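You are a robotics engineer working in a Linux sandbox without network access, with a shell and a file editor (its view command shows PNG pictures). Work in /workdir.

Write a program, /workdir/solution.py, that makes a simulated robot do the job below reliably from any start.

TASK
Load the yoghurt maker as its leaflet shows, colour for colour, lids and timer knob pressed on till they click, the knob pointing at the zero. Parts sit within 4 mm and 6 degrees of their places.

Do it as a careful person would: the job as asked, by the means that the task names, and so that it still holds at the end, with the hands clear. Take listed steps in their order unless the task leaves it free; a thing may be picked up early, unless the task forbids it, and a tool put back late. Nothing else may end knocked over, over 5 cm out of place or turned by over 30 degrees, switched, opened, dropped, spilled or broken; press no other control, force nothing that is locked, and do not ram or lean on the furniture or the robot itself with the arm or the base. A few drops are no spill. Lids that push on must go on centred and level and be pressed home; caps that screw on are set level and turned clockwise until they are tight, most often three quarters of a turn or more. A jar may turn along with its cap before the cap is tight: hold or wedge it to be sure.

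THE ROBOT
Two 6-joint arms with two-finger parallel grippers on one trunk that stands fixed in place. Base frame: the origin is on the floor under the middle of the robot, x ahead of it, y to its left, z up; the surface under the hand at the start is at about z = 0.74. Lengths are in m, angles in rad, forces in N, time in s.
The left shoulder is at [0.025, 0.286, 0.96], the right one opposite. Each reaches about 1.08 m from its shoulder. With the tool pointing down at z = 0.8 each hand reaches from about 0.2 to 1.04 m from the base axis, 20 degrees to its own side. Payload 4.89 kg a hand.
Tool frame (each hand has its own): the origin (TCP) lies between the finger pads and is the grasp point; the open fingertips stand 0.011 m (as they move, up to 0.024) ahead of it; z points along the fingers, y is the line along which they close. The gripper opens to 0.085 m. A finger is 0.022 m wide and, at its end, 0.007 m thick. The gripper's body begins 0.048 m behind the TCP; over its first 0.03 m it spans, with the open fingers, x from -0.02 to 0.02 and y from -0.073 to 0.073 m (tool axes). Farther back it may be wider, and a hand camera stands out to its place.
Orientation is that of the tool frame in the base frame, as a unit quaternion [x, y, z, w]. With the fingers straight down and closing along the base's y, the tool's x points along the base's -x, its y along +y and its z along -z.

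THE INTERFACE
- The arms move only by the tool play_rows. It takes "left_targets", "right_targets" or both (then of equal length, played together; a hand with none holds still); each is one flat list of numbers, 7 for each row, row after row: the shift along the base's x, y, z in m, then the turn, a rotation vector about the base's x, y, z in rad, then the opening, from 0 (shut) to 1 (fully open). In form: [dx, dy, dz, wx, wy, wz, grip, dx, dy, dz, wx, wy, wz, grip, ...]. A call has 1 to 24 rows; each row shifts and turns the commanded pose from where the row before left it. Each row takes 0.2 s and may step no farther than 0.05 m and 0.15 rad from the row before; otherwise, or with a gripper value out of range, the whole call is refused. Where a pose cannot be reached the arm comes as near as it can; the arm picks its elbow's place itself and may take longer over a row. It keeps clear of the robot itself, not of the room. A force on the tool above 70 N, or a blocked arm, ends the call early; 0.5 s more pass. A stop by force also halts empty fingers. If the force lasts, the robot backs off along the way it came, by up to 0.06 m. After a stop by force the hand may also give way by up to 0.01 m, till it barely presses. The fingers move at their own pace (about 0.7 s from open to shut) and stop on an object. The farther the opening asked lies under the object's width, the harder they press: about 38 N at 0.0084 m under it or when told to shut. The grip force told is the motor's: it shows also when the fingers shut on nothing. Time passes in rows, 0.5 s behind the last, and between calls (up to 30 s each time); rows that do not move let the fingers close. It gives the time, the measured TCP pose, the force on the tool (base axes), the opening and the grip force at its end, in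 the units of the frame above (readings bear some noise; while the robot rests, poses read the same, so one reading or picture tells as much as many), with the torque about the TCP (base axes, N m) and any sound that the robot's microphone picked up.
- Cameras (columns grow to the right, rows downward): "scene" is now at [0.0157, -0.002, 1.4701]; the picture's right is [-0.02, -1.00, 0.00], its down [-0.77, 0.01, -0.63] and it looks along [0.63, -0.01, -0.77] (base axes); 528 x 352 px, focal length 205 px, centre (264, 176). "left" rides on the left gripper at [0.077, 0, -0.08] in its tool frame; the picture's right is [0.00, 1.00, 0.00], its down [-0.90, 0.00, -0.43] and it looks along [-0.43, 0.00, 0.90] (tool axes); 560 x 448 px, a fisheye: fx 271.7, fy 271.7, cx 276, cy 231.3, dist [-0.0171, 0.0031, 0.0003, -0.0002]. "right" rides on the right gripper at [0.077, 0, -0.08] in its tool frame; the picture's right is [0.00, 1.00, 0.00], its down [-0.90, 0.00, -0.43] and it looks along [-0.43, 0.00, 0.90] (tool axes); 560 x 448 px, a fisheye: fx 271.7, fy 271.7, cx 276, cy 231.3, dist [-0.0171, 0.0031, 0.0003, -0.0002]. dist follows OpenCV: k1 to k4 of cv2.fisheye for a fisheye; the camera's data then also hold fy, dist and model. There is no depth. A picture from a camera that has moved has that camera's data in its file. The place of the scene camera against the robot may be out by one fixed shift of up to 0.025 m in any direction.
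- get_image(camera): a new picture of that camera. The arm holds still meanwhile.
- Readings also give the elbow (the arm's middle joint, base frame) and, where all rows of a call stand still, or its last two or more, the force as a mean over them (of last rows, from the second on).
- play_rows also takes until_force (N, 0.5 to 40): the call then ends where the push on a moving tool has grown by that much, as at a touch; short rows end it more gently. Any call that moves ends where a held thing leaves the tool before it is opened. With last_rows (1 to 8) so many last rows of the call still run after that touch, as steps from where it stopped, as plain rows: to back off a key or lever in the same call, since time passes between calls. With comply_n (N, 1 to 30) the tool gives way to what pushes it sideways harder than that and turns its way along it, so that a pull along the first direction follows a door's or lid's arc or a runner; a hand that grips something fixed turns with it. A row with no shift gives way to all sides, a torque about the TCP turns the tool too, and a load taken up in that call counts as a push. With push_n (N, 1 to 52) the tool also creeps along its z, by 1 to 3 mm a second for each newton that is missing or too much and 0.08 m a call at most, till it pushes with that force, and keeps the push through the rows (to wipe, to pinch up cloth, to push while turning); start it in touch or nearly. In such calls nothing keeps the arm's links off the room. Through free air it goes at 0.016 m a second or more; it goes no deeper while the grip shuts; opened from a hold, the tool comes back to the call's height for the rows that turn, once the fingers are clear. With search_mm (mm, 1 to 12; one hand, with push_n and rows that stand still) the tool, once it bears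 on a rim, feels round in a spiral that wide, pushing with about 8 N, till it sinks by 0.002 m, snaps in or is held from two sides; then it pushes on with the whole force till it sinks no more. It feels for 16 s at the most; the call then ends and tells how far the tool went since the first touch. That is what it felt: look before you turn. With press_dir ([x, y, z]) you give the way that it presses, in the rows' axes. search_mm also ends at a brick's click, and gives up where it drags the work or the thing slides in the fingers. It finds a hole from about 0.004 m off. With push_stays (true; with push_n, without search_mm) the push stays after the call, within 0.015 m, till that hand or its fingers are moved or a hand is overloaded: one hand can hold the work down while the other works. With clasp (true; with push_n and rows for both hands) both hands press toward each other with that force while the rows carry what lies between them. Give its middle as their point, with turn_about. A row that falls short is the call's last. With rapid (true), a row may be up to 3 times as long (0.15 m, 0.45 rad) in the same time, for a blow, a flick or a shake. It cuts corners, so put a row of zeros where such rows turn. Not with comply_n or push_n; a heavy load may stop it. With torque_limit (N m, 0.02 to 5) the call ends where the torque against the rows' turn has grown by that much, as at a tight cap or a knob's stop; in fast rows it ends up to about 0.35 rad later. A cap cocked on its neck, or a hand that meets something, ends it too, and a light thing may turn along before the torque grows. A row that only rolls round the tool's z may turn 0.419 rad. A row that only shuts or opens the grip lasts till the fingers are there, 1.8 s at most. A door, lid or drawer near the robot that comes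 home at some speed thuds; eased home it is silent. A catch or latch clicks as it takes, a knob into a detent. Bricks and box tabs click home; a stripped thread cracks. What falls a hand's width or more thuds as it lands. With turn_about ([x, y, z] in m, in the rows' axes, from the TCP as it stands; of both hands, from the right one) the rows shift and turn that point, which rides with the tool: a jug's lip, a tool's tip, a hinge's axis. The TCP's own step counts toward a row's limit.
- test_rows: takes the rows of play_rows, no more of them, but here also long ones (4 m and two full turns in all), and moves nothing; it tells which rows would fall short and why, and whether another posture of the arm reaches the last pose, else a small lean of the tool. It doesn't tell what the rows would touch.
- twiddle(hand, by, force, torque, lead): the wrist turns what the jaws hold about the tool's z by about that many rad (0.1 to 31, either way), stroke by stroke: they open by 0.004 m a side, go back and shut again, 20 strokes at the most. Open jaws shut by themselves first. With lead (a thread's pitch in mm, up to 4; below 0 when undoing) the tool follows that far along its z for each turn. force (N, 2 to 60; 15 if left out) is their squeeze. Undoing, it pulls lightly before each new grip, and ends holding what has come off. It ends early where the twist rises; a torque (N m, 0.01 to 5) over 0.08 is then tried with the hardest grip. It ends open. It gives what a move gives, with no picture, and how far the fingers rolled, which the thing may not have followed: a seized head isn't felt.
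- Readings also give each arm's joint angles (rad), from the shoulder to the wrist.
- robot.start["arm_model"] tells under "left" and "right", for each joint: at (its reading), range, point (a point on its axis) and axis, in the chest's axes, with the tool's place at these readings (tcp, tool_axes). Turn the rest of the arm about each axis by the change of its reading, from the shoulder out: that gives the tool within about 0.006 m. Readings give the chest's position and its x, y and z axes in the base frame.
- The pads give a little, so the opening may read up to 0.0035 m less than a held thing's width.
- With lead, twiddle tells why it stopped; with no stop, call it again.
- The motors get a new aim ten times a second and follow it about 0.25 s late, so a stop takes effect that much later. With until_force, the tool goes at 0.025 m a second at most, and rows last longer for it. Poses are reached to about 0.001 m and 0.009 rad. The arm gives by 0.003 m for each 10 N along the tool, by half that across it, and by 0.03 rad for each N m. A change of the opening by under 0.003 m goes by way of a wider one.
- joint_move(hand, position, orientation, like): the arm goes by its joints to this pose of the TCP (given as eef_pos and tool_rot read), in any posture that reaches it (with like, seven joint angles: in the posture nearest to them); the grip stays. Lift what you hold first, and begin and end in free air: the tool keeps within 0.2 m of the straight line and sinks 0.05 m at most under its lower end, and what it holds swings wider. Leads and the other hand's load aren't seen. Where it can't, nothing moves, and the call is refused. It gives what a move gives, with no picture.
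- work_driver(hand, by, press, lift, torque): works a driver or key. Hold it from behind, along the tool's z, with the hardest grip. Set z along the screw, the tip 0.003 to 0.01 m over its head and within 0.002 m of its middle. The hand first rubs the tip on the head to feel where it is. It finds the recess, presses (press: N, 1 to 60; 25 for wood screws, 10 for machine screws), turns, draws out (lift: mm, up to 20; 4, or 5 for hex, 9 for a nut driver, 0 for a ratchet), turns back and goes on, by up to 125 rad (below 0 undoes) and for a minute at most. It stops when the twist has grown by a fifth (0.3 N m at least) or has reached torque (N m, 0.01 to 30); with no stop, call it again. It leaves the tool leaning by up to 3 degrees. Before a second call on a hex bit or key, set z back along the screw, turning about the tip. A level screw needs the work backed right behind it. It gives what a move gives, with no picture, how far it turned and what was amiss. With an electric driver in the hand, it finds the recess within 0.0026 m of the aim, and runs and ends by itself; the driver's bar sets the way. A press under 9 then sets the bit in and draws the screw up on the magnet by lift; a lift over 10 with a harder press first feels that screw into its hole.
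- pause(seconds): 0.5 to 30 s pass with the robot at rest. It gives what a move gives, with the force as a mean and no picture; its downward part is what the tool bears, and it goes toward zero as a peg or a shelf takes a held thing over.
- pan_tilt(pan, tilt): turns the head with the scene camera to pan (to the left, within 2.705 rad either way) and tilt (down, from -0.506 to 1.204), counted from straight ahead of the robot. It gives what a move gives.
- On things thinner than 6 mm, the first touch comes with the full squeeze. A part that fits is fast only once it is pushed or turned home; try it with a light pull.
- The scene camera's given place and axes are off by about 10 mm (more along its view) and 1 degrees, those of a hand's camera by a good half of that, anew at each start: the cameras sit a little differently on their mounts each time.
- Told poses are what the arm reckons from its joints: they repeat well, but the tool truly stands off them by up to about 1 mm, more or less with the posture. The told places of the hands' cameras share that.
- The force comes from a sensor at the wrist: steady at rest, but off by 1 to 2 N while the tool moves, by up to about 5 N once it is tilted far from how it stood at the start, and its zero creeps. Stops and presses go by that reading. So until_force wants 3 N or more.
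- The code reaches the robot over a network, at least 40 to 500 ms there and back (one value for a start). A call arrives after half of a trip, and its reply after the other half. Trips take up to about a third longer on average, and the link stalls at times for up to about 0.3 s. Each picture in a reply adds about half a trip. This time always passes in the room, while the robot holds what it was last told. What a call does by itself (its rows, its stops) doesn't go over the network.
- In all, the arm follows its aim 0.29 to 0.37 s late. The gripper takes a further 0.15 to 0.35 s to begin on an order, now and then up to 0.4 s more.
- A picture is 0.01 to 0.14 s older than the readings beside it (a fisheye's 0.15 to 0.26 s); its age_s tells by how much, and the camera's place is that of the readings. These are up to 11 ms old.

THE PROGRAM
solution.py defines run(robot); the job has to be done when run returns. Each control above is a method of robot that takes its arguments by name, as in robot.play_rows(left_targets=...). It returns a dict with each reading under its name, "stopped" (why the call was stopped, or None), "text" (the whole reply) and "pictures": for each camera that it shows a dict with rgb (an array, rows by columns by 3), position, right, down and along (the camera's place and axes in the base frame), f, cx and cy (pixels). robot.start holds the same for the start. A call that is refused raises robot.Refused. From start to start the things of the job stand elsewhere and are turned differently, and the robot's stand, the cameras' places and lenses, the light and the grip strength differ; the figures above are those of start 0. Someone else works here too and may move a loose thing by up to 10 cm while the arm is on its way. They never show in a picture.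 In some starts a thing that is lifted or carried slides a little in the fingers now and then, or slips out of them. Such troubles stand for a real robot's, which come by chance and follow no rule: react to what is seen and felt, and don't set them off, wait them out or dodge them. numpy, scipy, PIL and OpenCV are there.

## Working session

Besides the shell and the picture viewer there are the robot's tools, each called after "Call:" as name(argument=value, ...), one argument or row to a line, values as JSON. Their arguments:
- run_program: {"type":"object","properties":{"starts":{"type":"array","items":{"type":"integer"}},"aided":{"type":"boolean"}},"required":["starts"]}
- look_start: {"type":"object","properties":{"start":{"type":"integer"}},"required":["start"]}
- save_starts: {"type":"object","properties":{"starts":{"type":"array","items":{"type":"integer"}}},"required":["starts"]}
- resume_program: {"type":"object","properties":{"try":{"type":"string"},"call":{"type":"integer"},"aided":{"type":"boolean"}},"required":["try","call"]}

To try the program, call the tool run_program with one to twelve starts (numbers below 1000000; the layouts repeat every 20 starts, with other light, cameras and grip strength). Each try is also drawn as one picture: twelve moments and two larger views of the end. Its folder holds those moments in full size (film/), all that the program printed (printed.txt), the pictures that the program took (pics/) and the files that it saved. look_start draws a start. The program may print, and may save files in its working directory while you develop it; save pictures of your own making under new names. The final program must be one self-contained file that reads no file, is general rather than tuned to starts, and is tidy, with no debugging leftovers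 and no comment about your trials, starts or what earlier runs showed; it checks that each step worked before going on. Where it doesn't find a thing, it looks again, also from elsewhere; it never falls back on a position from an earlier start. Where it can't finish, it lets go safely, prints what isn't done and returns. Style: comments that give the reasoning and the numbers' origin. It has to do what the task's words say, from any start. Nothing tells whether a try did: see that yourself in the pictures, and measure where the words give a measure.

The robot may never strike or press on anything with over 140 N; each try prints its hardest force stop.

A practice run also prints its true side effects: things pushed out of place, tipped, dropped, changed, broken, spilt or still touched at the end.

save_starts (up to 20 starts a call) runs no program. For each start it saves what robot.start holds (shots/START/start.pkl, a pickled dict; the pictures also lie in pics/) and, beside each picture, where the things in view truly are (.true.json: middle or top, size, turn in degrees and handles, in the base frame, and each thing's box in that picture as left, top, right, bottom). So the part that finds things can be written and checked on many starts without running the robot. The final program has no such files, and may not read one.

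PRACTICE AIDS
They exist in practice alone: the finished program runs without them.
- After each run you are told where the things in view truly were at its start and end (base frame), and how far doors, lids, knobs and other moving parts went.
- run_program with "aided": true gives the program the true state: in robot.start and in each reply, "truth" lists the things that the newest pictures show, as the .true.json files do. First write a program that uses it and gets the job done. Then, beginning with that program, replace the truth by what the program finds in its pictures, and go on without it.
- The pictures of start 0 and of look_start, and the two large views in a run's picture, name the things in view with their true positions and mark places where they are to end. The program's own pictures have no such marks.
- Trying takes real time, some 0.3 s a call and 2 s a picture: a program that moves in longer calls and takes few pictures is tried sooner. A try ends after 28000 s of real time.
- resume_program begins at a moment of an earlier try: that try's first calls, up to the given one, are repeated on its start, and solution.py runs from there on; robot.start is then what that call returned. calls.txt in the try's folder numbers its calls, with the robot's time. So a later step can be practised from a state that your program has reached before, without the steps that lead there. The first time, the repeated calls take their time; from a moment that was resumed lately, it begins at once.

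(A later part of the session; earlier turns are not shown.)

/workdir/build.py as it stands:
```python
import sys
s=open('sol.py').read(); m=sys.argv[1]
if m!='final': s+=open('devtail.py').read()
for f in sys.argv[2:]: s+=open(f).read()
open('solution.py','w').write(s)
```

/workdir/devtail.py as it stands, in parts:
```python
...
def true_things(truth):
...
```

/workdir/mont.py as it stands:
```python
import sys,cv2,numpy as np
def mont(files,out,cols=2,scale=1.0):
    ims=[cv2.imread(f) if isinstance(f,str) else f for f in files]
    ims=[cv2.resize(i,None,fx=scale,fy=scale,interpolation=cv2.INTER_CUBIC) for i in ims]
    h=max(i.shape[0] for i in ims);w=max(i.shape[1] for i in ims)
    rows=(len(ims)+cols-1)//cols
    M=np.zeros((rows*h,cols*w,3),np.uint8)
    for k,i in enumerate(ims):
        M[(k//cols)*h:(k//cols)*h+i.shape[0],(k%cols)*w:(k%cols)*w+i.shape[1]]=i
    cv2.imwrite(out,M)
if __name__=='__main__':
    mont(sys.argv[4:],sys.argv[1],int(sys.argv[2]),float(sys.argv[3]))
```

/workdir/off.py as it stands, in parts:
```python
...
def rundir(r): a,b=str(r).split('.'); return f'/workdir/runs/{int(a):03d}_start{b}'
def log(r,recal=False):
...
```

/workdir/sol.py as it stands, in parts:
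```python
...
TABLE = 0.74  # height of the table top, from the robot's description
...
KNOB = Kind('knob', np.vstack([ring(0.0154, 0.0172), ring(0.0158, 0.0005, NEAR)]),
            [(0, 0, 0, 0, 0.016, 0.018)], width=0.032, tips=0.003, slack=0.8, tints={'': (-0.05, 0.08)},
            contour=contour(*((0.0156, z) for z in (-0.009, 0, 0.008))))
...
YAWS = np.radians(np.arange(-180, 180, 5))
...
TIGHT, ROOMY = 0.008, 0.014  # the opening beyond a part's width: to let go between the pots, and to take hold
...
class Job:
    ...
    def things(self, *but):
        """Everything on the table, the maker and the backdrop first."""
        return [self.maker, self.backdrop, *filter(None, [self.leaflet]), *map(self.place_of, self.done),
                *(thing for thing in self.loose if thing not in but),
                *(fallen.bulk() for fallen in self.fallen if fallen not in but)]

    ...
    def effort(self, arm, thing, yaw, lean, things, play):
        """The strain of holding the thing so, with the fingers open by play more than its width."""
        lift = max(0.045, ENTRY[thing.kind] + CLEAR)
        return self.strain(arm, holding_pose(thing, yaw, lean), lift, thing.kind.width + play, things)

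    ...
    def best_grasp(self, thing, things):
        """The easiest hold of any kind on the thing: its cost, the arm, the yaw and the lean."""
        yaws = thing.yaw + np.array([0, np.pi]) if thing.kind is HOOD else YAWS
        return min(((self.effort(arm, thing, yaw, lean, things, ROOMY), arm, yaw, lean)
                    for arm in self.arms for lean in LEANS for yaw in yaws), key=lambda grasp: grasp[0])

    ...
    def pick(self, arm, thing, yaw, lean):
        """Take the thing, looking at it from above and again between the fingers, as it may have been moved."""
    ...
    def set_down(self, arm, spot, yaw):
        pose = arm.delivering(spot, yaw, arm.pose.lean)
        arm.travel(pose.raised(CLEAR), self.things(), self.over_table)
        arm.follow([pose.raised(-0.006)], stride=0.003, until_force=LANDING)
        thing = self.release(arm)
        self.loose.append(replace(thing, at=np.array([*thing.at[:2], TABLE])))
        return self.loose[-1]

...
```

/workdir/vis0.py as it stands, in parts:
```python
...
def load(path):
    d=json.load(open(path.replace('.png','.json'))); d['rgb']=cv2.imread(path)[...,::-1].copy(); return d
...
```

Call:
run_program(
  starts=[110,113,114,115,116,117,118,119],
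  aided=true,
)

```text
start 110: the program ran to its end; ended at 839 s after 414 calls; force stops 0; side effects: none; picture: runs/035_start110/film.png
truly, at the start (base frame, m): pink yoghurt pot middle [0.327, 0.206, 0.773], turned 178.0 degrees; brown yoghurt pot middle [0.432, 0.151, 0.773], turned 120.0 degrees; white yoghurt pot middle [0.628, 0.373, 0.773], turned -18.0 degrees; pink yoghurt pot middle [0.586, 0.305, 0.773], turned 135.0 degrees; brown yoghurt pot middle [0.49, 0.355, 0.773], turned -161.0 degrees; white yoghurt pot middle [0.404, 0.252, 0.773], turned 30.0 degrees; clear hood middle [0.759, 0.237, 0.79], turned 133.0 degrees; red pot lid middle [0.804, 0.048, 0.747], turned 47.0 degrees; brown pot lid middle [0.817, -0.197, 0.747], turned 28.0 degrees; blue pot lid middle [0.641, -0.163, 0.747], turned 39.0 degrees; red pot lid middle [0.775, -0.12, 0.747], turned -35.0 degrees; brown pot lid middle [0.705, -0.063, 0.747], turned 131.0 degrees; blue pot lid middle [0.953, 0.099, 0.747], turned -31.0 degrees; timer knob middle [0.869, 0.086, 0.749], turned 112.0 degrees; yoghurt maker middle [0.6, 0.077, 0.761], turned -45.0 degrees; yoghurt maker leaflet middle [0.915, 0.392, 0.873], turned -45.0 degrees
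truly, at the end (base frame, m): pink yoghurt pot middle [0.593, 0.172, 0.793], turned -57.0 degrees; brown yoghurt pot middle [0.593, 0.072, 0.793], turned -12.0 degrees; white yoghurt pot middle [0.645, 0.019, 0.793], turned -109.0 degrees; pink yoghurt pot middle [0.544, 0.122, 0.793], turned -51.0 degrees; brown yoghurt pot middle [0.645, 0.122, 0.793], turned -175.0 degrees; white yoghurt pot middle [0.696, 0.071, 0.793], turned 15.0 degrees; clear hood middle [0.619, 0.094, 0.81], turned 135.0 degrees; red pot lid middle [0.593, 0.172, 0.823], turned -173.0 degrees; brown pot lid middle [0.593, 0.072, 0.823], turned -67.0 degrees; blue pot lid middle [0.696, 0.071, 0.823], turned 55.0 degrees; red pot lid middle [0.544, 0.122, 0.823], turned 140.0 degrees; brown pot lid middle [0.645, 0.122, 0.823], turned 156.0 degrees; blue pot lid middle [0.645, 0.019, 0.823], turned -81.0 degrees; timer knob middle [0.578, -0.023, 0.78], turned -45.0 degrees
truly, parts that move: pizza box lid flap turns from 90 (shut) to 0 (open) degrees: 0 at the start, 0 to 0 on the way, 0 at the end; pizza box left lid wing turns from 90 (shut) to 0 (open) degrees: 0 at the start, 0 to 0 on the way, 0 at the end; pizza box lid turns from 90 (shut) to 0 (open) degrees: 0 at the start, 0 to 0 on the way, 0 at the end
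Trouble on the way to putting in the brown pot: the brown pot is not where it should be.
The yoghurt maker is loaded.
done 14 calls 414 pics 86 fails 0 wall 670 cpu 33

start 113: the program ran to its end; ended at 962 s after 506 calls; force stops 0; side effects: none; picture: runs/035_start113/film.png
truly, at the start (base frame, m): pink yoghurt pot middle [0.35, 0.065, 0.773], turned 92.0 degrees; brown yoghurt pot middle [0.413, 0.006, 0.773], turned -116.0 degrees; white yoghurt pot middle [0.584, 0.304, 0.773], turned 104.0 degrees; pink yoghurt pot middle [0.567, 0.163, 0.773], turned -40.0 degrees; brown yoghurt pot middle [0.653, 0.244, 0.773], turned -80.0 degrees; white yoghurt pot middle [0.457, 0.094, 0.773], turned 79.0 degrees; clear hood middle [0.764, 0.1, 0.79], turned 135.0 degrees; red pot lid middle [0.822, -0.122, 0.747], turned 134.0 degrees; brown pot lid middle [0.859, -0.262, 0.747], turned 166.0 degrees; blue pot lid middle [0.682, -0.262, 0.747], turned 144.0 degrees; red pot lid middle [0.75, -0.339, 0.747], turned 71.0 degrees; brown pot lid middle [0.755, -0.194, 0.747], turned -114.0 degrees; blue pot lid middle [0.935, -0.115, 0.747], turned -85.0 degrees; timer knob middle [0.862, -0.07, 0.749], turned -120.0 degrees; yoghurt maker middle [0.6, -0.064, 0.761], turned -45.0 degrees; pizza box lid flap middle [0.925, -0.337, 0.741], turned to 0.0 degrees (shut 90.0, open 0.0)
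truly, at the end (base frame, m): pink yoghurt pot middle [0.594, 0.031, 0.793], turned -123.0 degrees; brown yoghurt pot middle [0.644, -0.019, 0.793], turned -77.0 degrees; white yoghurt pot middle [0.645, -0.122, 0.793], turned -33.0 degrees; pink yoghurt pot middle [0.543, -0.019, 0.793], turned 111.0 degrees; brown yoghurt pot middle [0.593, -0.07, 0.793], turned -161.0 degrees; white yoghurt pot middle [0.696, -0.071, 0.793], turned 6.0 degrees; clear hood middle [0.619, -0.046, 0.81], turned 135.0 degrees; red pot lid middle [0.543, -0.019, 0.823], turned -56.0 degrees; brown pot lid middle [0.644, -0.019, 0.823], turned 166.0 degrees; blue pot lid middle [0.696, -0.071, 0.823], turned 124.0 degrees; red pot lid middle [0.594, 0.031, 0.823], turned -173.0 degrees; brown pot lid middle [0.593, -0.07, 0.823], turned 151.0 degrees; blue pot lid middle [0.645, -0.122, 0.823], turned 175.0 degrees; timer knob middle [0.578, -0.165, 0.78], turned -44.0 degrees
truly, parts that move: pizza box lid flap turns from 90 (shut) to 0 (open) degrees: 0 at the start, 0 to 0 on the way, 0 at the end; pizza box left lid wing turns from 90 (shut) to 0 (open) degrees: 0 at the start, 0 to 0 on the way, 0 at the end; pizza box right lid wing turns from 90 (shut) to 0 (open) degrees: 0 at the start, 0 to 0 on the way, 0 at the end; pizza box lid turns from 90 (shut) to 0 (open) degrees: 0 at the start, 0 to 0 on the way, 0 at the end
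slid 2 white pot [-17.1   5.5 -19.7] 32
Trouble on the way to putting in the white pot: the white pot did not go home.
slid 8 white pot [-0.2  0.6 -6.7] 0
Trouble on the way to putting in the knob: the right hand was stopped: stopped in row 24 (right hand): the held thing left the tool; the commanded pose is now the measured one.
Trouble on the way to putting in the hood: the hood is not where it should be.
The yoghurt maker is loaded.
done 14 calls 506 pics 107 fails 2 wall 693 cpu 40

start 114: the program ran to its end; ended at 815 s after 429 calls; force stops 0; side effects: none; picture: runs/035_start114/film.png
truly, at the start (base frame, m): pink yoghurt pot middle [0.304, 0.13, 0.773], turned -126.0 degrees; brown yoghurt pot middle [0.362, 0.062, 0.773], turned 48.0 degrees; white yoghurt pot middle [0.472, 0.261, 0.773], turned -66.0 degrees; pink yoghurt pot middle [0.622, 0.243, 0.773], turned 153.0 degrees; brown yoghurt pot middle [0.546, 0.343, 0.773], turned 147.0 degrees; white yoghurt pot middle [0.441, 0.132, 0.773], turned -32.0 degrees; clear hood middle [0.77, 0.155, 0.79], turned 134.0 degrees; red pot lid middle [0.827, -0.076, 0.747], turned -99.0 degrees; brown pot lid middle [0.9, -0.175, 0.747], turned -154.0 degrees; blue pot lid middle [0.673, -0.287, 0.747], turned 24.0 degrees; red pot lid middle [0.731, -0.113, 0.747], turned -39.0 degrees; brown pot lid middle [0.744, -0.216, 0.747], turned 144.0 degrees; blue pot lid middle [0.918, 0.062, 0.747], turned 156.0 degrees; timer knob middle [0.875, -0.01, 0.749], turned -161.0 degrees; yoghurt maker middle [0.6, 0.006, 0.761], turned -45.0 degrees; pizza box lid flap middle [0.925, -0.266, 0.741], turned to 0.0 degrees (shut 90.0, open 0.0)
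truly, at the end (base frame, m): pink yoghurt pot middle [0.595, 0.102, 0.793], turned 13.0 degrees; brown yoghurt pot middle [0.645, 0.05, 0.793], turned -2.0 degrees; white yoghurt pot middle [0.696, 0.0, 0.793], turned -136.0 degrees; pink yoghurt pot middle [0.544, 0.052, 0.793], turned -137.0 degrees; brown yoghurt pot middle [0.593, 0.001, 0.793], turned 50.0 degrees; white yoghurt pot middle [0.645, -0.05, 0.793], turned -101.0 degrees; clear hood middle [0.619, 0.027, 0.81], turned 135.0 degrees; red pot lid middle [0.595, 0.102, 0.823], turned -5.0 degrees; brown pot lid middle [0.593, 0.001, 0.823], turned 110.0 degrees; blue pot lid middle [0.696, 0.0, 0.823], turned 4.0 degrees; red pot lid middle [0.544, 0.052, 0.823], turned 142.0 degrees; brown pot lid middle [0.645, 0.05, 0.823], turned 139.0 degrees; blue pot lid middle [0.645, -0.05, 0.823], turned 121.0 degrees; timer knob middle [0.578, -0.094, 0.78], turned -45.0 degrees
truly, parts that move: pizza box lid flap turns from 90 (shut) to 0 (open) degrees: 0 at the start, 0 to 0 on the way, 0 at the end; pizza box left lid wing turns from 90 (shut) to 0 (open) degrees: 0 at the start, 0 to 0 on the way, 0 at the end; pizza box right lid wing turns from 90 (shut) to 0 (open) degrees: 0 at the start, 0 to 0 on the way, 0 at the end; pizza box lid turns from 90 (shut) to 0 (open) degrees: 0 at the start, 0 to 0 on the way, 0 at the end
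Trouble on the way to putting in the brown pot: the brown pot is not where it should be.
The yoghurt maker is loaded.
done 14 calls 429 pics 88 fails 0 wall 669 cpu 36

start 115: the program ran to its end; ended at 752 s after 369 calls; force stops 0; side effects: none; picture: runs/035_start115/film.png
truly, at the start (base frame, m): pink yoghurt pot middle [0.382, 0.257, 0.773], turned 89.0 degrees; brown yoghurt pot middle [0.382, 0.12, 0.773], turned 46.0 degrees; white yoghurt pot middle [0.43, 0.18, 0.773], turned 0.0 degrees; pink yoghurt pot middle [0.497, 0.233, 0.773], turned 59.0 degrees; brown yoghurt pot middle [0.293, 0.176, 0.773], turned 127.0 degrees; white yoghurt pot middle [0.468, 0.341, 0.773], turned 41.0 degrees; clear hood middle [0.72, 0.192, 0.79], turned 134.0 degrees; red pot lid middle [0.79, 0.002, 0.747], turned 64.0 degrees; brown pot lid middle [0.781, -0.163, 0.747], turned -48.0 degrees; blue pot lid middle [0.631, -0.17, 0.747], turned 65.0 degrees; red pot lid middle [0.693, -0.237, 0.747], turned -170.0 degrees; brown pot lid middle [0.722, -0.068, 0.747], turned 149.0 degrees; blue pot lid middle [0.828, -0.094, 0.747], turned -114.0 degrees; timer knob middle [0.887, 0.013, 0.749], turned -8.0 degrees; yoghurt maker middle [0.565, 0.042, 0.761], turned -45.0 degrees; yoghurt maker leaflet middle [0.81, 0.403, 0.873], turned -46.0 degrees
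truly, at the end (base frame, m): pink yoghurt pot middle [0.559, 0.138, 0.793], turned -156.0 degrees; brown yoghurt pot middle [0.558, 0.037, 0.793], turned -50.0 degrees; white yoghurt pot middle [0.61, -0.016, 0.793], turned -76.0 degrees; pink yoghurt pot middle [0.507, 0.087, 0.793], turned -111.0 degrees; brown yoghurt pot middle [0.61, 0.086, 0.793], turned 146.0 degrees; white yoghurt pot middle [0.661, 0.035, 0.793], turned 12.0 degrees; clear hood middle [0.584, 0.059, 0.81], turned 135.0 degrees; red pot lid middle [0.559, 0.138, 0.823], turned -151.0 degrees; brown pot lid middle [0.558, 0.037, 0.823], turned -148.0 degrees; blue pot lid middle [0.661, 0.035, 0.823], turned 78.0 degrees; red pot lid middle [0.507, 0.087, 0.823], turned 5.0 degrees; brown pot lid middle [0.61, 0.086, 0.823], turned 173.0 degrees; blue pot lid middle [0.61, -0.016, 0.823], turned 146.0 degrees; timer knob middle [0.542, -0.059, 0.78], turned -44.0 degrees
truly, parts that move: pizza box lid flap turns from 90 (shut) to 0 (open) degrees: 0 at the start, 0 to 0 on the way, 0 at the end; pizza box left lid wing turns from 90 (shut) to 0 (open) degrees: 0 at the start, 0 to 0 on the way, 0 at the end; pizza box right lid wing turns from 90 (shut) to 0 (open) degrees: 0 at the start, 0 to 0 on the way, 0 at the end; pizza box lid turns from 90 (shut) to 0 (open) degrees: 0 at the start, 0 to 0 on the way, 0 at the end
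The yoghurt maker is loaded.
done 14 calls 369 pics 76 fails 0 wall 571 cpu 27

start 116: the program ran to its end; ended at 880 s after 448 calls; force stops 0; side effects: none; picture: runs/035_start116/film.png
truly, at the start (base frame, m): pink yoghurt pot middle [0.553, 0.141, 0.773], turned 171.0 degrees; brown yoghurt pot middle [0.481, -0.06, 0.773], turned 133.0 degrees; white yoghurt pot middle [0.738, 0.181, 0.773], turned -82.0 degrees; pink yoghurt pot middle [0.447, 0.046, 0.773], turned 104.0 degrees; brown yoghurt pot middle [0.647, 0.218, 0.773], turned 85.0 degrees; white yoghurt pot middle [0.621, 0.091, 0.773], turned -129.0 degrees; clear hood middle [0.86, 0.06, 0.79], turned 131.0 degrees; red pot lid middle [0.989, -0.182, 0.747], turned 29.0 degrees; brown pot lid middle [0.907, -0.308, 0.747], turned -36.0 degrees; blue pot lid middle [0.751, -0.33, 0.747], turned -33.0 degrees; red pot lid middle [0.838, -0.377, 0.747], turned 153.0 degrees; brown pot lid middle [0.859, -0.245, 0.747], turned 149.0 degrees; blue pot lid middle [1.092, -0.201, 0.747], turned 97.0 degrees; timer knob middle [0.985, -0.054, 0.749], turned -32.0 degrees; yoghurt maker middle [0.706, -0.1, 0.761], turned -45.0 degrees
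truly, at the end (base frame, m): pink yoghurt pot middle [0.65, -0.055, 0.793], turned -144.0 degrees; brown yoghurt pot middle [0.7, -0.106, 0.793], turned 18.0 degrees; white yoghurt pot middle [0.751, -0.157, 0.793], turned -147.0 degrees; pink yoghurt pot middle [0.701, -0.004, 0.793], turned -116.0 degrees; brown yoghurt pot middle [0.751, -0.055, 0.793], turned 86.0 degrees; white yoghurt pot middle [0.802, -0.106, 0.793], turned -164.0 degrees; clear hood middle [0.726, -0.082, 0.81], turned 135.0 degrees; red pot lid middle [0.65, -0.055, 0.823], turned -151.0 degrees; brown pot lid middle [0.751, -0.055, 0.823], turned -31.0 degrees; blue pot lid middle [0.802, -0.106, 0.823], turned -49.0 degrees; red pot lid middle [0.701, -0.004, 0.823], turned -89.0 degrees; brown pot lid middle [0.7, -0.106, 0.823], turned 54.0 degrees; blue pot lid middle [0.751, -0.157, 0.823], turned 2.0 degrees; timer knob middle [0.684, -0.2, 0.78], turned -44.0 degrees
truly, parts that move: pizza box lid flap turns from 90 (shut) to 0 (open) degrees: 0 at the start, 0 to 0 on the way, 0 at the end; pizza box left lid wing turns from 90 (shut) to 0 (open) degrees: 0 at the start, 0 to 0 on the way, 0 at the end; pizza box lid turns from 90 (shut) to 0 (open) degrees: 0 at the start, 0 to 0 on the way, 0 at the end; pizza box right lid wing turns from 90 (shut) to 0 (open) degrees: 0 at the start, 0 to 0 on the way, 0 at the end
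Trouble on the way to putting in the red lid: the right hand was stopped: stopped in row 14 (right hand): the force on the tool changed by as much as was asked; the commanded pose now lies on the row's line, as far along as the tool got.
The yoghurt maker is loaded.
done 14 calls 448 pics 89 fails 0 wall 694 cpu 36

start 117: the program ran to its end; ended at 795 s after 407 calls; force stops 0; side effects: none; picture: runs/035_start117/film.png
truly, at the start (base frame, m): pink yoghurt pot middle [0.397, 0.096, 0.773], turned 136.0 degrees; brown yoghurt pot middle [0.39, -0.009, 0.773], turned 144.0 degrees; white yoghurt pot middle [0.533, 0.127, 0.773], turned -42.0 degrees; pink yoghurt pot middle [0.444, 0.152, 0.773], turned 143.0 degrees; brown yoghurt pot middle [0.615, 0.198, 0.773], turned -109.0 degrees; white yoghurt pot middle [0.479, 0.07, 0.773], turned 124.0 degrees; clear hood middle [0.769, 0.102, 0.79], turned 133.0 degrees; red pot lid middle [0.832, -0.178, 0.747], turned 127.0 degrees; brown pot lid middle [0.854, -0.27, 0.747], turned 171.0 degrees; blue pot lid middle [0.651, -0.276, 0.747], turned 100.0 degrees; red pot lid middle [0.703, -0.335, 0.747], turned 137.0 degrees; brown pot lid middle [0.718, -0.204, 0.747], turned -81.0 degrees; blue pot lid middle [0.88, -0.08, 0.747], turned 104.0 degrees; timer knob middle [0.944, 0.005, 0.749], turned -69.0 degrees; yoghurt maker leaflet middle [0.868, 0.291, 0.873], turned -44.0 degrees; yoghurt maker middle [0.6, -0.064, 0.761], turned -45.0 degrees
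truly, at the end (base frame, m): pink yoghurt pot middle [0.543, -0.02, 0.793], turned -19.0 degrees; brown yoghurt pot middle [0.645, -0.02, 0.793], turned 104.0 degrees; white yoghurt pot middle [0.696, -0.071, 0.793], turned -102.0 degrees; pink yoghurt pot middle [0.594, 0.031, 0.793], turned -162.0 degrees; brown yoghurt pot middle [0.594, -0.071, 0.793], turned 176.0 degrees; white yoghurt pot middle [0.645, -0.122, 0.793], turned 30.0 degrees; clear hood middle [0.62, -0.044, 0.81], turned 135.0 degrees; red pot lid middle [0.543, -0.02, 0.823], turned -63.0 degrees; brown pot lid middle [0.645, -0.02, 0.823], turned 170.0 degrees; blue pot lid middle [0.696, -0.071, 0.823], turned 79.0 degrees; red pot lid middle [0.594, 0.031, 0.823], turned -108.0 degrees; brown pot lid middle [0.594, -0.071, 0.823], turned -177.0 degrees; blue pot lid middle [0.645, -0.122, 0.823], turned -1.0 degrees; timer knob middle [0.578, -0.165, 0.78], turned -45.0 degrees
truly, parts that move: pizza box lid flap turns from 90 (shut) to 0 (open) degrees: 0 at the start, 0 to 0 on the way, 0 at the end; pizza box left lid wing turns from 90 (shut) to 0 (open) degrees: 0 at the start, 0 to 0 on the way, 0 at the end; pizza box right lid wing turns from 90 (shut) to 0 (open) degrees: 0 at the start, 0 to 0 on the way, 0 at the end; pizza box lid turns from 90 (shut) to 0 (open) degrees: 0 at the start, 0 to 0 on the way, 0 at the end
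Trouble on the way to putting in the pink pot: the left hand was stopped: stopped in row 12 (left hand): the held thing left the tool; the commanded pose is now the measured one.
The yoghurt maker is loaded.
done 14 calls 407 pics 86 fails 0 wall 600 cpu 32

start 118: the program ran to its end; ended at 710 s after 393 calls; force stops 0; side effects: none; picture: runs/035_start118/film.png
truly, at the start (base frame, m): pink yoghurt pot middle [0.379, 0.312, 0.773], turned -30.0 degrees; brown yoghurt pot middle [0.389, 0.216, 0.773], turned 102.0 degrees; white yoghurt pot middle [0.676, 0.215, 0.773], turned 143.0 degrees; pink yoghurt pot middle [0.523, 0.313, 0.773], turned -37.0 degrees; brown yoghurt pot middle [0.688, 0.306, 0.773], turned 82.0 degrees; white yoghurt pot middle [0.486, 0.227, 0.773], turned 69.0 degrees; clear hood middle [0.7, 0.02, 0.79], turned 89.0 degrees; red pot lid middle [0.583, -0.159, 0.747], turned 86.0 degrees; brown pot lid middle [0.521, -0.247, 0.747], turned 132.0 degrees; blue pot lid middle [0.421, -0.16, 0.747], turned -149.0 degrees; red pot lid middle [0.431, -0.283, 0.747], turned 145.0 degrees; brown pot lid middle [0.499, -0.146, 0.747], turned -1.0 degrees; blue pot lid middle [0.725, -0.271, 0.747], turned -61.0 degrees; timer knob middle [0.658, -0.202, 0.749], turned -176.0 degrees; yoghurt maker leaflet middle [0.909, 0.03, 0.873], turned -91.0 degrees; yoghurt maker middle [0.479, 0.03, 0.761], turned -90.0 degrees
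truly, at the end (base frame, m): pink yoghurt pot middle [0.47, 0.102, 0.793], turned 55.0 degrees; brown yoghurt pot middle [0.542, 0.03, 0.793], turned 59.0 degrees; white yoghurt pot middle [0.542, -0.042, 0.793], turned 83.0 degrees; pink yoghurt pot middle [0.542, 0.102, 0.793], turned 23.0 degrees; brown yoghurt pot middle [0.47, 0.029, 0.793], turned -53.0 degrees; white yoghurt pot middle [0.47, -0.042, 0.793], turned -56.0 degrees; clear hood middle [0.505, 0.029, 0.81], turned 90.0 degrees; red pot lid middle [0.542, 0.102, 0.823], turned 135.0 degrees; brown pot lid middle [0.542, 0.03, 0.823], turned 172.0 degrees; blue pot lid middle [0.47, -0.042, 0.823], turned 121.0 degrees; red pot lid middle [0.47, 0.102, 0.823], turned -27.0 degrees; brown pot lid middle [0.47, 0.029, 0.823], turned 167.0 degrees; blue pot lid middle [0.542, -0.042, 0.823], turned -125.0 degrees; timer knob middle [0.392, -0.025, 0.78], turned -89.0 degrees; pizza box left lid wing middle [0.408, -0.502, 0.741], turned to 0.0 degrees (shut 90.0, open 0.0); pizza box left back ear middle [0.398, -0.624, 0.741], turned to 0.0 degrees (shut 90.0, open 0.0)
truly, parts that move: pizza box lid flap turns from 90 (shut) to 0 (open) degrees: 0 at the start, 0 to 0 on the way, 0 at the end; pizza box left lid wing turns from 90 (shut) to 0 (open) degrees: 0 at the start, 0 to 0 on the way, 0 at the end; pizza box left back ear turns from 90 (shut) to 0 (open) degrees: 0 at the start, 0 to 0 on the way, 0 at the end; pizza box right lid wing turns from 90 (shut) to 0 (open) degrees: 0 at the start, 0 to 0 on the way, 0 at the end; pizza box lid turns from 90 (shut) to 0 (open) degrees: 0 at the start, 0 to 0 on the way, 0 at the end
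Trouble on the way to putting in the red lid: the red lid is not where it should be.
The yoghurt maker is loaded.
done 14 calls 393 pics 84 fails 0 wall 545 cpu 31

start 119: the program ran to its end; ended at 913 s after 441 calls; force stops 0; side effects: none; picture: runs/035_start119/film.png
truly, at the start (base frame, m): pink yoghurt pot middle [0.424, 0.054, 0.773], turned 142.0 degrees; brown yoghurt pot middle [0.533, 0.04, 0.773], turned 103.0 degrees; white yoghurt pot middle [0.509, 0.15, 0.773], turned 154.0 degrees; pink yoghurt pot middle [0.559, 0.219, 0.773], turned 82.0 degrees; brown yoghurt pot middle [0.64, 0.273, 0.773], turned -61.0 degrees; white yoghurt pot middle [0.616, 0.146, 0.773], turned 150.0 degrees; clear hood middle [0.807, 0.104, 0.79], turned 137.0 degrees; red pot lid middle [0.869, -0.124, 0.747], turned 151.0 degrees; brown pot lid middle [0.945, -0.267, 0.747], turned 84.0 degrees; blue pot lid middle [0.756, -0.268, 0.747], turned 2.0 degrees; red pot lid middle [0.844, -0.32, 0.747], turned -76.0 degrees; brown pot lid middle [0.824, -0.203, 0.747], turned 129.0 degrees; blue pot lid middle [1.013, -0.094, 0.747], turned -127.0 degrees; timer knob middle [0.961, -0.036, 0.749], turned -105.0 degrees; yoghurt maker middle [0.671, -0.064, 0.761], turned -45.0 degrees; pizza box lid flap middle [0.996, -0.337, 0.741], turned to 0.0 degrees (shut 90.0, open 0.0)
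truly, at the end (base frame, m): pink yoghurt pot middle [0.665, 0.031, 0.793], turned -81.0 degrees; brown yoghurt pot middle [0.716, -0.02, 0.793], turned 123.0 degrees; white yoghurt pot middle [0.715, -0.122, 0.793], turned 79.0 degrees; pink yoghurt pot middle [0.613, -0.019, 0.793], turned -141.0 degrees; brown yoghurt pot middle [0.664, -0.071, 0.793], turned -146.0 degrees; white yoghurt pot middle [0.767, -0.07, 0.793], turned 146.0 degrees; clear hood middle [0.69, -0.045, 0.81], turned 135.0 degrees; red pot lid middle [0.613, -0.019, 0.823], turned -38.0 degrees; brown pot lid middle [0.664, -0.071, 0.823], turned -6.0 degrees; blue pot lid middle [0.767, -0.07, 0.823], turned -17.0 degrees; red pot lid middle [0.665, 0.031, 0.823], turned 27.0 degrees; brown pot lid middle [0.716, -0.02, 0.823], turned 124.0 degrees; blue pot lid middle [0.715, -0.122, 0.823], turned 56.0 degrees; timer knob middle [0.648, -0.165, 0.78], turned -46.0 degrees
truly, parts that move: pizza box lid flap turns from 90 (shut) to 0 (open) degrees: 0 at the start, 0 to 0 on the way, 0 at the end; pizza box left lid wing turns from 90 (shut) to 0 (open) degrees: 0 at the start, 0 to 0 on the way, 0 at the end; pizza box lid turns from 90 (shut) to 0 (open) degrees: 0 at the start, 0 to 0 on the way, 0 at the end; pizza box right lid wing turns from 90 (shut) to 0 (open) degrees: 0 at the start, 0 to 0 on the way, 0 at the end
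slid 1 brown pot [  0.5  -0.3 -14.3] 1
Trouble on the way to putting in the blue lid: the right hand was stopped: stopped in row 19 (right hand): the held thing left the tool; the commanded pose is now the measured one.
The yoghurt maker is loaded.
done 14 calls 441 pics 88 fails 0 wall 713 cpu 33
```

```bash
cd /workdir; echo ---113; sed -n '/===== 2 white/,/===== 3/p' runs/035_start113/trace.txt | grep -v "look_from" | cut -c1-230 | head -40; grep -n "FAIL" -B2 runs/035_start113/trace.txt | cut -c1-200; echo ---116; grep -B7 -A1 "RECOVER" runs/035_start116/trace.txt | tail -9 | cut -c1-230; grep -h "refind red lid" runs/035_start116/trace.txt
```

```text
---113
   # ===== 2 white pot
124 t=230 l grip/pick/do rows=1 [] pos=[0.6432, -0.0202, 0.8898] F=[0.0, 0.9, 0.0] gap=0.0645 0.0 q=[0.5 1.3 2.  1.6 0.4]  
126 t=234 l travel/pick/do rows=14 [] pos=[0.4567, 0.0955, 0.8901] F=[0.1, 0.4, -0.1] gap=0.0645 0.0 q=[ 0.4  2.   2.2  1.6 -0. ]  
   # refind white pot prior-true [-0.7  1.   0. ] est-true [-0.4  1.2  0. ] tilt 0 share 0.96
128 t=236 l pick/do/do rows=2 [] pos=[0.4568, 0.0953, 0.89] F=[0.1, 0.5, 0.1] gap=0.0645 0.1 q=[ 0.4  2.   2.2  1.6 -0. ]  
129 t=241 l pick/do/do rows=11 [('until_force', 6)] pos=[0.4568, 0.0952, 0.7931] F=[0.0, 0.5, 0.3] gap=0.0645 0.1 q=[ 0.4  2.1  2.5  1.6 -0. ]  
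   # refind white pot prior-true [-0.4  1.2  0. ] est-true [-0.3  1.3  0. ] tilt 0 share 0.89
131 t=243 l grip/close_on/pick rows=1 [] pos=[0.4566, 0.0952, 0.7932] F=[0.2, 0.1, 0.7] gap=0.0491 33.9 q=[ 0.4  2.1  2.5  1.6 -0. ]  
132 t=244 l pick/do/do rows=3 [] pos=[0.4565, 0.0951, 0.8083] F=[0.2, 0.4, -1.9] gap=0.0491 33.7 q=[ 0.4  2.1  2.5  1.6 -0. ]  
134 t=250 l travel/insert/do rows=23 [] pos=[0.6951, -0.0696, 0.8699] F=[0.7, -0.4, -1.8] gap=0.0443 33.8 q=[0.5 1.1 1.9 1.6 0.1]  
   # refind white pot prior-true [17.1 -5.5 19.7] est-true [ 9.7 -2.9 19.5] tilt 32 share 0.49
   # VISION FAIL
   # VISION FAIL load [17.1 -5.7 11.2]
   # maker change [ 0.4 -0.   0. ] -0.1deg est-true [0.1 0.6 0. ] -0.1deg
136 t=252 l insert/do/do rows=2 [] pos=[0.6951, -0.0699, 0.8696] F=[0.6, -0.4, -1.4] gap=0.0443 33.6 q=[0.5 1.  1.9 1.6 0.1]  
137 t=254 l seat/insert/do rows=4 [('until_force', 6)] pos=[0.6957, -0.071, 0.8576] F=[0.6, -0.8, 0.7] gap=0.0443 34.1 q=[0.5 1.1 1.9 1.6 0.1] stopped in row 4 (left hand): the force on the tool changed by as much as was asked; th
138 t=255 l seat/insert/do rows=15 [('until_force', 5)] pos=[0.6962, -0.0715, 0.8574] F=[0.6, -0.5, 0.6] gap=0.0443 33.0 q=[0.5 1.1 1.9 1.6 0.1] stopped in row 3 (left hand): the force on the tool changed by as much as was asked; 
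139 t=258 l seat/insert/do rows=12 [('push_n', 10), ('comply_n', 2)] pos=[0.6975, -0.0724, 0.8566] F=[1.9, -0.9, 9.0] gap=0.0443 33.6 q=[0.5 1.  1.9 1.6 0.1]  
140 t=275 l seat/insert/do rows=2 [('push_n', 10), ('search_mm', 6), ('press_dir', [0, 0, -1])] pos=[0.7042, -0.0679, 0.858] F=[-1.1, -0.7, 5.6] gap=0.044 32.3 q=[0.5 1.  1.9 1.6 0.1]  
   # RECOVER
142 t=281 l travel/set_down/let_go rows=23 [] pos=[0.4574, 0.0974, 0.8206] F=[0.0, 0.1, -1.8] gap=0.044 32.6 q=[ 0.4  2.1  2.4  1.6 -0. ]  
143 t=283 l set_down/let_go/take_stock rows=10 [('until_force', 4)] pos=[0.4574, 0.0972, 0.8203] F=[0.2, 0.1, -0.4] gap=0.044 32.2 q=[ 0.4  2.1  2.4  1.6 -0. ] stopped in row 3 (left hand): the force on the tool changed by as much
144 t=284 l grip/release/set_down rows=1 [] pos=[0.4573, 0.0973, 0.8203] F=[0.0, 0.1, -0.1] gap=0.0524 0.0 q=[ 0.4  2.1  2.4  1.6 -0. ]  
145 t=286 l release/set_down/let_go rows=5 [] pos=[0.4576, 0.0972, 0.89] F=[-0.3, 0.3, -0.1] gap=0.0524 0.2 q=[ 0.4  2.   2.2  1.6 -0. ]  
146 t=287 l grip/let_go/take_stock rows=1 [] pos=[0.4577, 0.0972, 0.8901] F=[-0.2, 0.5, -0.3] gap=0.0605 0.1 q=[ 0.4  2.   2.2  1.6 -0. ]  
147 t=289 l let_go/take_stock/take_stock rows=2 [] pos=[0.4576, 0.0971, 0.8901] F=[-0.1, 0.5, -0.2] gap=0.0605 0.1 q=[ 0.4  2.   2.2  1.6 -0. ]  
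148 t=290 l grip/survey/take_stock rows=1 [] pos=[0.4576, 0.097, 0.8901] F=[0.1, 0.5, 0.0] gap=0.0853 0.0 q=[ 0.4  2.   2.2  1.6 -0. ]  
161 t=308 r grip/survey/take_stock rows=1 [] pos=[0.3798, -0.5011, 1.1008] F=[0.7, 0.4, 0.1] gap=0.0853 0.2 q=[-0.7  2.   1.6  1.6 -0.7]  
   # survey 8 views; loose 12 done 2
   # ===== 2 white pot
178 t=342 r grip/pick/do rows=1 [] pos=[0.7873, -0.0423, 0.9704] F=[0.7, -0.2, 0.1] gap=0.0645 0.1 q=[0.3 0.8 1.6 1.6 1.1]  
180 t=348 r travel/pick/do rows=24 [] pos=[0.4243, 0.1193, 0.891] F=[1.0, 0.1, 0.6] gap=0.0645 0.1 q=[ 0.8  1.6  2.1  1.6 -0. ]  
   # refind white pot prior-true [-0.9  0.4  0. ] est-true [-0.  -0.2  0. ] tilt 0 share 0.94
182 t=350 r pick/do/do rows=2 [] pos=[0.4244, 0.1205, 0.8911] F=[0.6, 0.1, 0.0] gap=0.0645 0.0 q=[ 0.8  1.6  2.1  1.6 -0. ]  
183 t=355 r pick/do/do rows=11 [('until_force', 6)] pos=[0.4245, 0.1195, 0.7924] F=[1.0, 0.0, 0.2] gap=0.064 0.0 q=[ 0.8  1.7  2.3  1.6 -0. ]  
   # refind white pot prior-true [-0.  -0.2  0. ] est-true [-0.8 -0.5  0. ] tilt 0 share 0.92
185 t=357 r grip/close_on/pick rows=1 [] pos=[0.4245, 0.1197, 0.7927] F=[0.5, 0.4, 0.3] gap=0.05 33.8 q=[ 0.8  1.7  2.3  1.6 -0. ]  
186 t=358 r pick/do/do rows=3 [] pos=[0.4243, 0.119, 0.808] F=[0.7, 0.0, -2.2] gap=0.05 33.9 q=[ 0.8  1.7  2.3  1.6 -0. ]  
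188 t=364 r travel/insert/do rows=24 [] pos=[0.6793, -0.0754, 0.8693] F=[0.6, -0.5, -1.7] gap=0.05 34.5 q=[0.3 1.4 2.1 1.6 0.7]  
189 t=366 r travel/insert/do rows=3 [] pos=[0.6959, -0.0706, 0.87] F=[0.2, 0.3, -1.7] gap=0.05 33.6 q=[0.3 1.4 2.1 1.6 0.7]  
87-134 t=250 l travel/insert/do rows=23 [] pos=[0.6951, -0.0696, 0.8699] F=[0.7, -0.4, -1.8] gap=0.0443 33.8 q=[0.5 1.1 1.9 1.6 0.1]  
88-   # refind white pot prior-true [17.1 -5.5 19.7] est-true [ 9.7 -2.9 19.5] tilt 32 share 0.49
89:   # VISION FAIL
90:   # VISION FAIL load [17.1 -5.7 11.2]
---116
   # refind white pot prior-true [-0.5  0.1  0. ] est-true [0.6 0.  0. ] tilt 0 share 0.96
   # ===== 3 red lid
145 t=277 r grip/pick/do rows=1 [] pos=[0.8041, -0.1065, 0.8899] F=[0.0, 0.1, 0.0] gap=0.0665 0.1 q=[0.2 1.  1.8 1.6 0.6]  
147 t=282 r travel/pick/do rows=17 [] pos=[0.8392, -0.377, 0.8901] F=[-0.2, 0.6, 0.0] gap=0.0665 0.0 q=[-0.1  1.1  1.9  1.6 -0. ]  
   # refind red lid prior-true [ 0.5 -0.2  0. ] est-true [0.9 0.1 0. ] tilt 0 share 0.96
149 t=283 r pick/do/do rows=2 [] pos=[0.84, -0.3765, 0.8902] F=[-0.4, 0.2, 0.6] gap=0.0665 0.0 q=[-0.1  1.1  1.9  1.6 -0. ]  
150 t=289 r pick/do/do rows=14 [('until_force', 6)] pos=[0.8394, -0.3756, 0.7711] F=[-0.6, 0.3, 1.3] gap=0.0665 0.1 q=[-0.1  1.2  2.1  1.6 -0. ] stopped in row 14 (right hand): the force on the tool changed by as much as was asked
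   # RECOVER
151 t=291 r grip/let_go/take_stock rows=1 [] pos=[0.8393, -0.3756, 0.7701] F=[0.0, 0.2, 0.6] gap=0.0745 0.1 q=[-0.1  1.2  2.1  1.6 -0. ]  
   # refind red lid prior-true [ 0.5 -0.2  0. ] est-true [0.9 0.1 0. ] tilt 0 share 0.96
   # refind red lid prior-true [ 1.  -0.8  0. ] est-true [ 1.1 -0.4  0. ] tilt 0 share 0.96
   # refind red lid prior-true [ 1.1 -0.4  0. ] est-true [ 0.6 -0.   0. ] tilt 0 share 1.00
   # refind red lid prior-true [ 0.2  0.4 -0.1] est-true [ 0.3 -0.3  0. ] tilt 0 share 0.95
   # refind red lid prior-true [ 0.8 -0.8  0. ] est-true [ 0.3 -0.9  0. ] tilt 0 share 0.94
   # refind red lid prior-true [ 0.3 -0.9  0. ] est-true [ 0.8 -0.5  0. ] tilt 0 share 0.93
   # refind red lid prior-true [ 0.2 -0.3  0. ] est-true [-0.1 -0.2  0. ] tilt 0 share 0.94
   # refind red lid prior-true [-0.1 -0.2  0. ] est-true [-0.3  0.   0. ] tilt 0 share 0.98
   # refind red lid prior-true [-0.2  0.3 -0.2] est-true [ 0.3 -0.2 -0.2] tilt 1 share 0.97
```

```bash
cd /workdir; for r in runs/034_* runs/035_*; do echo $r; grep -A1 -E "aim_pointer|seat/insert" $r/trace.txt | grep "refind knob"; grep -c "aim_pointer" $r/trace.txt; done; grep "refind pink pot" runs/031_start107/trace.txt | head -4; grep -h "pick/do/do rows=1[0-9] \[('until" runs/031_start107/trace.txt | head -3 | cut -c1-140
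```

```text
runs/034_start109
   # refind knob prior-true [ 0.3 -0.7  0.3] -1.0deg est-true [1.  0.9 1.6] -1.1deg tilt 0 share 0.57
0
runs/034_start110
0
runs/034_start111
   # refind knob prior-true [-0.4  0.4  0.4] -0.4deg est-true [-0.1  0.7  0.5] -0.2deg tilt 1 share 0.56
0
runs/034_start112
   # refind knob prior-true [ 1.2 -0.  -0.1] -0.8deg est-true [1.3 1.7 1.6] -1.1deg tilt 0 share 0.62
0
runs/035_start110
   # refind knob prior-true [ 0.5 -1.2  0.1] 0.1deg est-true [ 0.1 -0.4  0.6] 0.9deg tilt 1 share 0.55
0
runs/035_start113
   # refind knob prior-true [ 0.5 -0.8  0.1] -1.1deg est-true [ 0.8 -0.4  1.1] -0.8deg tilt 0 share 0.60
0
runs/035_start114
   # refind knob prior-true [ 0.4 -0.7  0.4] -0.0deg est-true [0.9 0.3 1.3] 0.0deg tilt 0 share 0.56
0
runs/035_start115
   # refind knob prior-true [ 0.  -0.4 -0.3] -0.6deg est-true [ 0.1 -0.1  0.1] -0.3deg tilt 0 share 0.58
0
runs/035_start116
   # refind knob prior-true [ 1.1 -0.7 -0.3] -0.9deg est-true [1.7 0.2 0.8] -1.3deg tilt 1 share 0.56
0
runs/035_start117
   # refind knob prior-true [ 0.  -0.3  0.8] 0.3deg est-true [0.6 1.2 1.6] 0.3deg tilt 1 share 0.60
0
runs/035_start118
   # refind knob prior-true [ 0.8  0.2 -0.7] -0.8deg est-true [2.2 0.7 0.9] -0.8deg tilt 0 share 0.58
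0
runs/035_start119
   # refind knob prior-true [ 0.3 -0.2  0.1] 1.0deg est-true [1.5 1.2 2. ] 0.6deg tilt 0 share 0.53
0
   # refind pink pot prior-true [ 0.4 -0.3  0. ] est-true [ 0.3 -0.4  0. ] tilt 0 share 0.94
   # refind pink pot prior-true [ 0.8 -1.   0. ] est-true [ 0.7 -0.1  0. ] tilt 0 share 1.00
   # refind pink pot prior-true [ 0.7 -0.1  0. ] est-true [0.5 0.1 0. ] tilt 0 share 0.95
   # refind pink pot prior-true [0.4 0.4 0.2] est-true [-1.3  3.4 -2.2] tilt 1 share 0.70
91 t=162 l pick/do/do rows=11 [('until_force', 6)] pos=[0.5522, 0.0594, 0.8022] F=[-0.2, 0.2, -1.4] gap=0.0644 0.1 q=[ 0.4  1.8  2.4  1.6 -0
129 t=228 r pick/do/do rows=11 [('until_force', 6)] pos=[0.4562, 0.1188, 0.7931] F=[-0.5, 0.9, 0.0] gap=0.0641 0.0 q=[0.7 1.6 2.3 1.6 0. ]  
147 t=259 r pick/do/do rows=11 [('until_force', 6)] pos=[0.6374, 0.1805, 0.793] F=[-0.5, 0.6, 0.3] gap=0.0644 0.0 q=[0.6 1.  2.  1.6 0. ]  
```

```bash
cd /workdir; cat > t27.py <<'E'
exec(open('off.py').read())
for r,n,name in (('31.107',91,'pink pot'),('35.116',150,'red lid')):
    L=pickle.load(open(rundir(r)+'/log.pkl','rb'))
    for tag,E in (('before',[e for e in L if e['n']<n][-9:]),('after',[e for e in L if e['n']>n][:8])):
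        print(r,tag,sorted({tuple(t.at[:2].round(3).tolist()) for e in E for t in true_things(e['truth']) if str(t)==name}))
E
python3 t27.py
```

```text
31.107 before [(0.456, 0.12), (0.552, 0.059)]
31.107 after [(0.456, 0.12), (0.594, 0.116)]
35.116 before [(0.838, -0.377), (0.989, -0.182)]
35.116 after [(0.855, -0.425), (0.989, -0.182)]
```

```bash
cd /workdir; cat > x_test.py <<'E'

def setup(job):
    """Practice only: park a blue lid beside the leaflet's corner, and misalign the knob before it is lowered."""
    stock, load, state = job.take_stock, job.check_load, {}
    def take_stock():
        stock()
        if state.get('parked') or abs(job.maker.at[1]-0.096)>0.01: return
        state['parked']=True
        lid=max((t for t in job.loose if str(t)=='blue lid'),key=lambda t:t.at[0]); spot=replace(lid,at=np.array([1.037,0.129,TABLE])); th=job.things(lid)
        _,arm,yaw,lean=job.best_grasp(spot,th)
        y0=min(YAWS,key=lambda y:job.effort(arm,lid,y,lean,th,ROOMY))
        job.pick(arm,lid,y0,lean); job.set_down(arm,spot,yaw); print('parked',arm.side,round(np.degrees(lean))); stock()
    def check_load(arm,view):
        load(arm,view)
        if arm.load.kind is KNOB: arm.load=replace(arm.load,yaw=arm.load.yaw+np.radians(12 if job.maker.at[1]>0.05 else -14))
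    job.take_stock, job.check_load = take_stock, check_load
E
python3 build.py log x_test.py
```

```text
(no output)
```

Call:
run_program(
  starts=[130,125],
  aided=true,
)

```text
start 130: the program ran to its end; ended at 928 s after 465 calls; force stops 0; side effects: none; picture: runs/036_start130/film.png
truly, at the start (base frame, m): pink yoghurt pot middle [0.327, 0.206, 0.773], turned 178.0 degrees; brown yoghurt pot middle [0.432, 0.151, 0.773], turned 120.0 degrees; white yoghurt pot middle [0.628, 0.373, 0.773], turned -18.0 degrees; pink yoghurt pot middle [0.586, 0.305, 0.773], turned 135.0 degrees; brown yoghurt pot middle [0.49, 0.355, 0.773], turned -161.0 degrees; white yoghurt pot middle [0.404, 0.252, 0.773], turned 30.0 degrees; clear hood middle [0.759, 0.237, 0.79], turned 133.0 degrees; red pot lid middle [0.804, 0.048, 0.747], turned 47.0 degrees; brown pot lid middle [0.817, -0.197, 0.747], turned 28.0 degrees; blue pot lid middle [0.641, -0.163, 0.747], turned 39.0 degrees; red pot lid middle [0.775, -0.12, 0.747], turned -35.0 degrees; brown pot lid middle [0.705, -0.063, 0.747], turned 131.0 degrees; blue pot lid middle [0.953, 0.099, 0.747], turned -31.0 degrees; timer knob middle [0.869, 0.086, 0.749], turned 112.0 degrees; yoghurt maker middle [0.6, 0.077, 0.761], turned -45.0 degrees; pizza box lid flap middle [0.925, -0.195, 0.741], turned to 0.0 degrees (shut 90.0, open 0.0)
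truly, at the end (base frame, m): pink yoghurt pot middle [0.595, 0.172, 0.793], turned -50.0 degrees; brown yoghurt pot middle [0.594, 0.071, 0.793], turned 51.0 degrees; white yoghurt pot middle [0.644, 0.019, 0.793], turned -108.0 degrees; pink yoghurt pot middle [0.542, 0.122, 0.793], turned -50.0 degrees; brown yoghurt pot middle [0.644, 0.122, 0.793], turned -176.0 degrees; white yoghurt pot middle [0.696, 0.071, 0.793], turned 15.0 degrees; clear hood middle [0.618, 0.096, 0.81], turned 135.0 degrees; red pot lid middle [0.595, 0.172, 0.823], turned -173.0 degrees; brown pot lid middle [0.594, 0.071, 0.823], turned -67.0 degrees; blue pot lid middle [0.696, 0.071, 0.823], turned 55.0 degrees; red pot lid middle [0.542, 0.122, 0.823], turned 144.0 degrees; brown pot lid middle [0.644, 0.122, 0.823], turned 155.0 degrees; blue pot lid middle [0.644, 0.019, 0.823], turned -120.0 degrees; timer knob middle [0.578, -0.023, 0.78], turned -44.0 degrees
truly, parts that move: pizza box lid flap turns from 90 (shut) to 0 (open) degrees: 0 at the start, 0 to 0 on the way, 0 at the end; pizza box left lid wing turns from 90 (shut) to 0 (open) degrees: 0 at the start, 0 to 0 on the way, 0 at the end; pizza box right lid wing turns from 90 (shut) to 0 (open) degrees: 0 at the start, 0 to 0 on the way, 0 at the end; pizza box lid turns from 90 (shut) to 0 (open) degrees: 0 at the start, 0 to 0 on the way, 0 at the end
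parked left -34
Trouble on the way to putting in the pink pot: the right hand was stopped: stopped in row 8 (right hand): the force on the tool changed by as much as was asked; the commanded pose now lies on the row's line, as far along as the tool got.
The yoghurt maker is loaded.
done 14 calls 465 pics 96 fails 0 wall 611 cpu 38

start 125: the program ran to its end; ended at 698 s after 354 calls; force stops 0; side effects: none; picture: runs/036_start125/film.png
truly, at the start (base frame, m): pink yoghurt pot middle [0.536, 0.131, 0.773], turned -70.0 degrees; brown yoghurt pot middle [0.459, 0.061, 0.773], turned -69.0 degrees; white yoghurt pot middle [0.391, 0.112, 0.773], turned -119.0 degrees; pink yoghurt pot middle [0.591, 0.201, 0.773], turned 51.0 degrees; brown yoghurt pot middle [0.525, 0.255, 0.773], turned 123.0 degrees; white yoghurt pot middle [0.314, 0.038, 0.773], turned -165.0 degrees; clear hood middle [0.751, 0.09, 0.79], turned 137.0 degrees; red pot lid middle [0.779, -0.119, 0.747], turned 56.0 degrees; brown pot lid middle [0.761, -0.297, 0.747], turned 150.0 degrees; blue pot lid middle [0.662, -0.284, 0.747], turned 55.0 degrees; red pot lid middle [0.8, -0.377, 0.747], turned -33.0 degrees; brown pot lid middle [0.725, -0.198, 0.747], turned 163.0 degrees; blue pot lid middle [0.876, -0.235, 0.747], turned -1.0 degrees; timer knob middle [0.862, -0.142, 0.749], turned 167.0 degrees; yoghurt maker middle [0.6, -0.064, 0.761], turned -45.0 degrees; pizza box lid flap middle [0.925, -0.337, 0.741], turned to 0.0 degrees (shut 90.0, open 0.0)
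truly, at the end (base frame, m): pink yoghurt pot middle [0.543, -0.02, 0.793], turned 76.0 degrees; brown yoghurt pot middle [0.593, -0.07, 0.793], turned -175.0 degrees; white yoghurt pot middle [0.644, -0.122, 0.793], turned 106.0 degrees; pink yoghurt pot middle [0.594, 0.031, 0.793], turned 170.0 degrees; brown yoghurt pot middle [0.645, -0.021, 0.793], turned 122.0 degrees; white yoghurt pot middle [0.696, -0.071, 0.793], turned -144.0 degrees; clear hood middle [0.619, -0.046, 0.81], turned 135.0 degrees; red pot lid middle [0.543, -0.02, 0.823], turned 125.0 degrees; brown pot lid middle [0.645, -0.021, 0.823], turned 149.0 degrees; blue pot lid middle [0.696, -0.071, 0.823], turned 36.0 degrees; red pot lid middle [0.594, 0.031, 0.823], turned 82.0 degrees; brown pot lid middle [0.593, -0.07, 0.823], turned 68.0 degrees; blue pot lid middle [0.644, -0.122, 0.823], turned -96.0 degrees; timer knob middle [0.578, -0.165, 0.78], turned -45.0 degrees
truly, parts that move: pizza box lid flap turns from 90 (shut) to 0 (open) degrees: 0 at the start, 0 to 0 on the way, 0 at the end; pizza box left lid wing turns from 90 (shut) to 0 (open) degrees: 0 at the start, 0 to 0 on the way, 0 at the end; pizza box right lid wing turns from 90 (shut) to 0 (open) degrees: 0 at the start, 0 to 0 on the way, 0 at the end; pizza box lid turns from 90 (shut) to 0 (open) degrees: 0 at the start, 0 to 0 on the way, 0 at the end
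The yoghurt maker is loaded.
done 14 calls 354 pics 75 fails 0 wall 452 cpu 26
```

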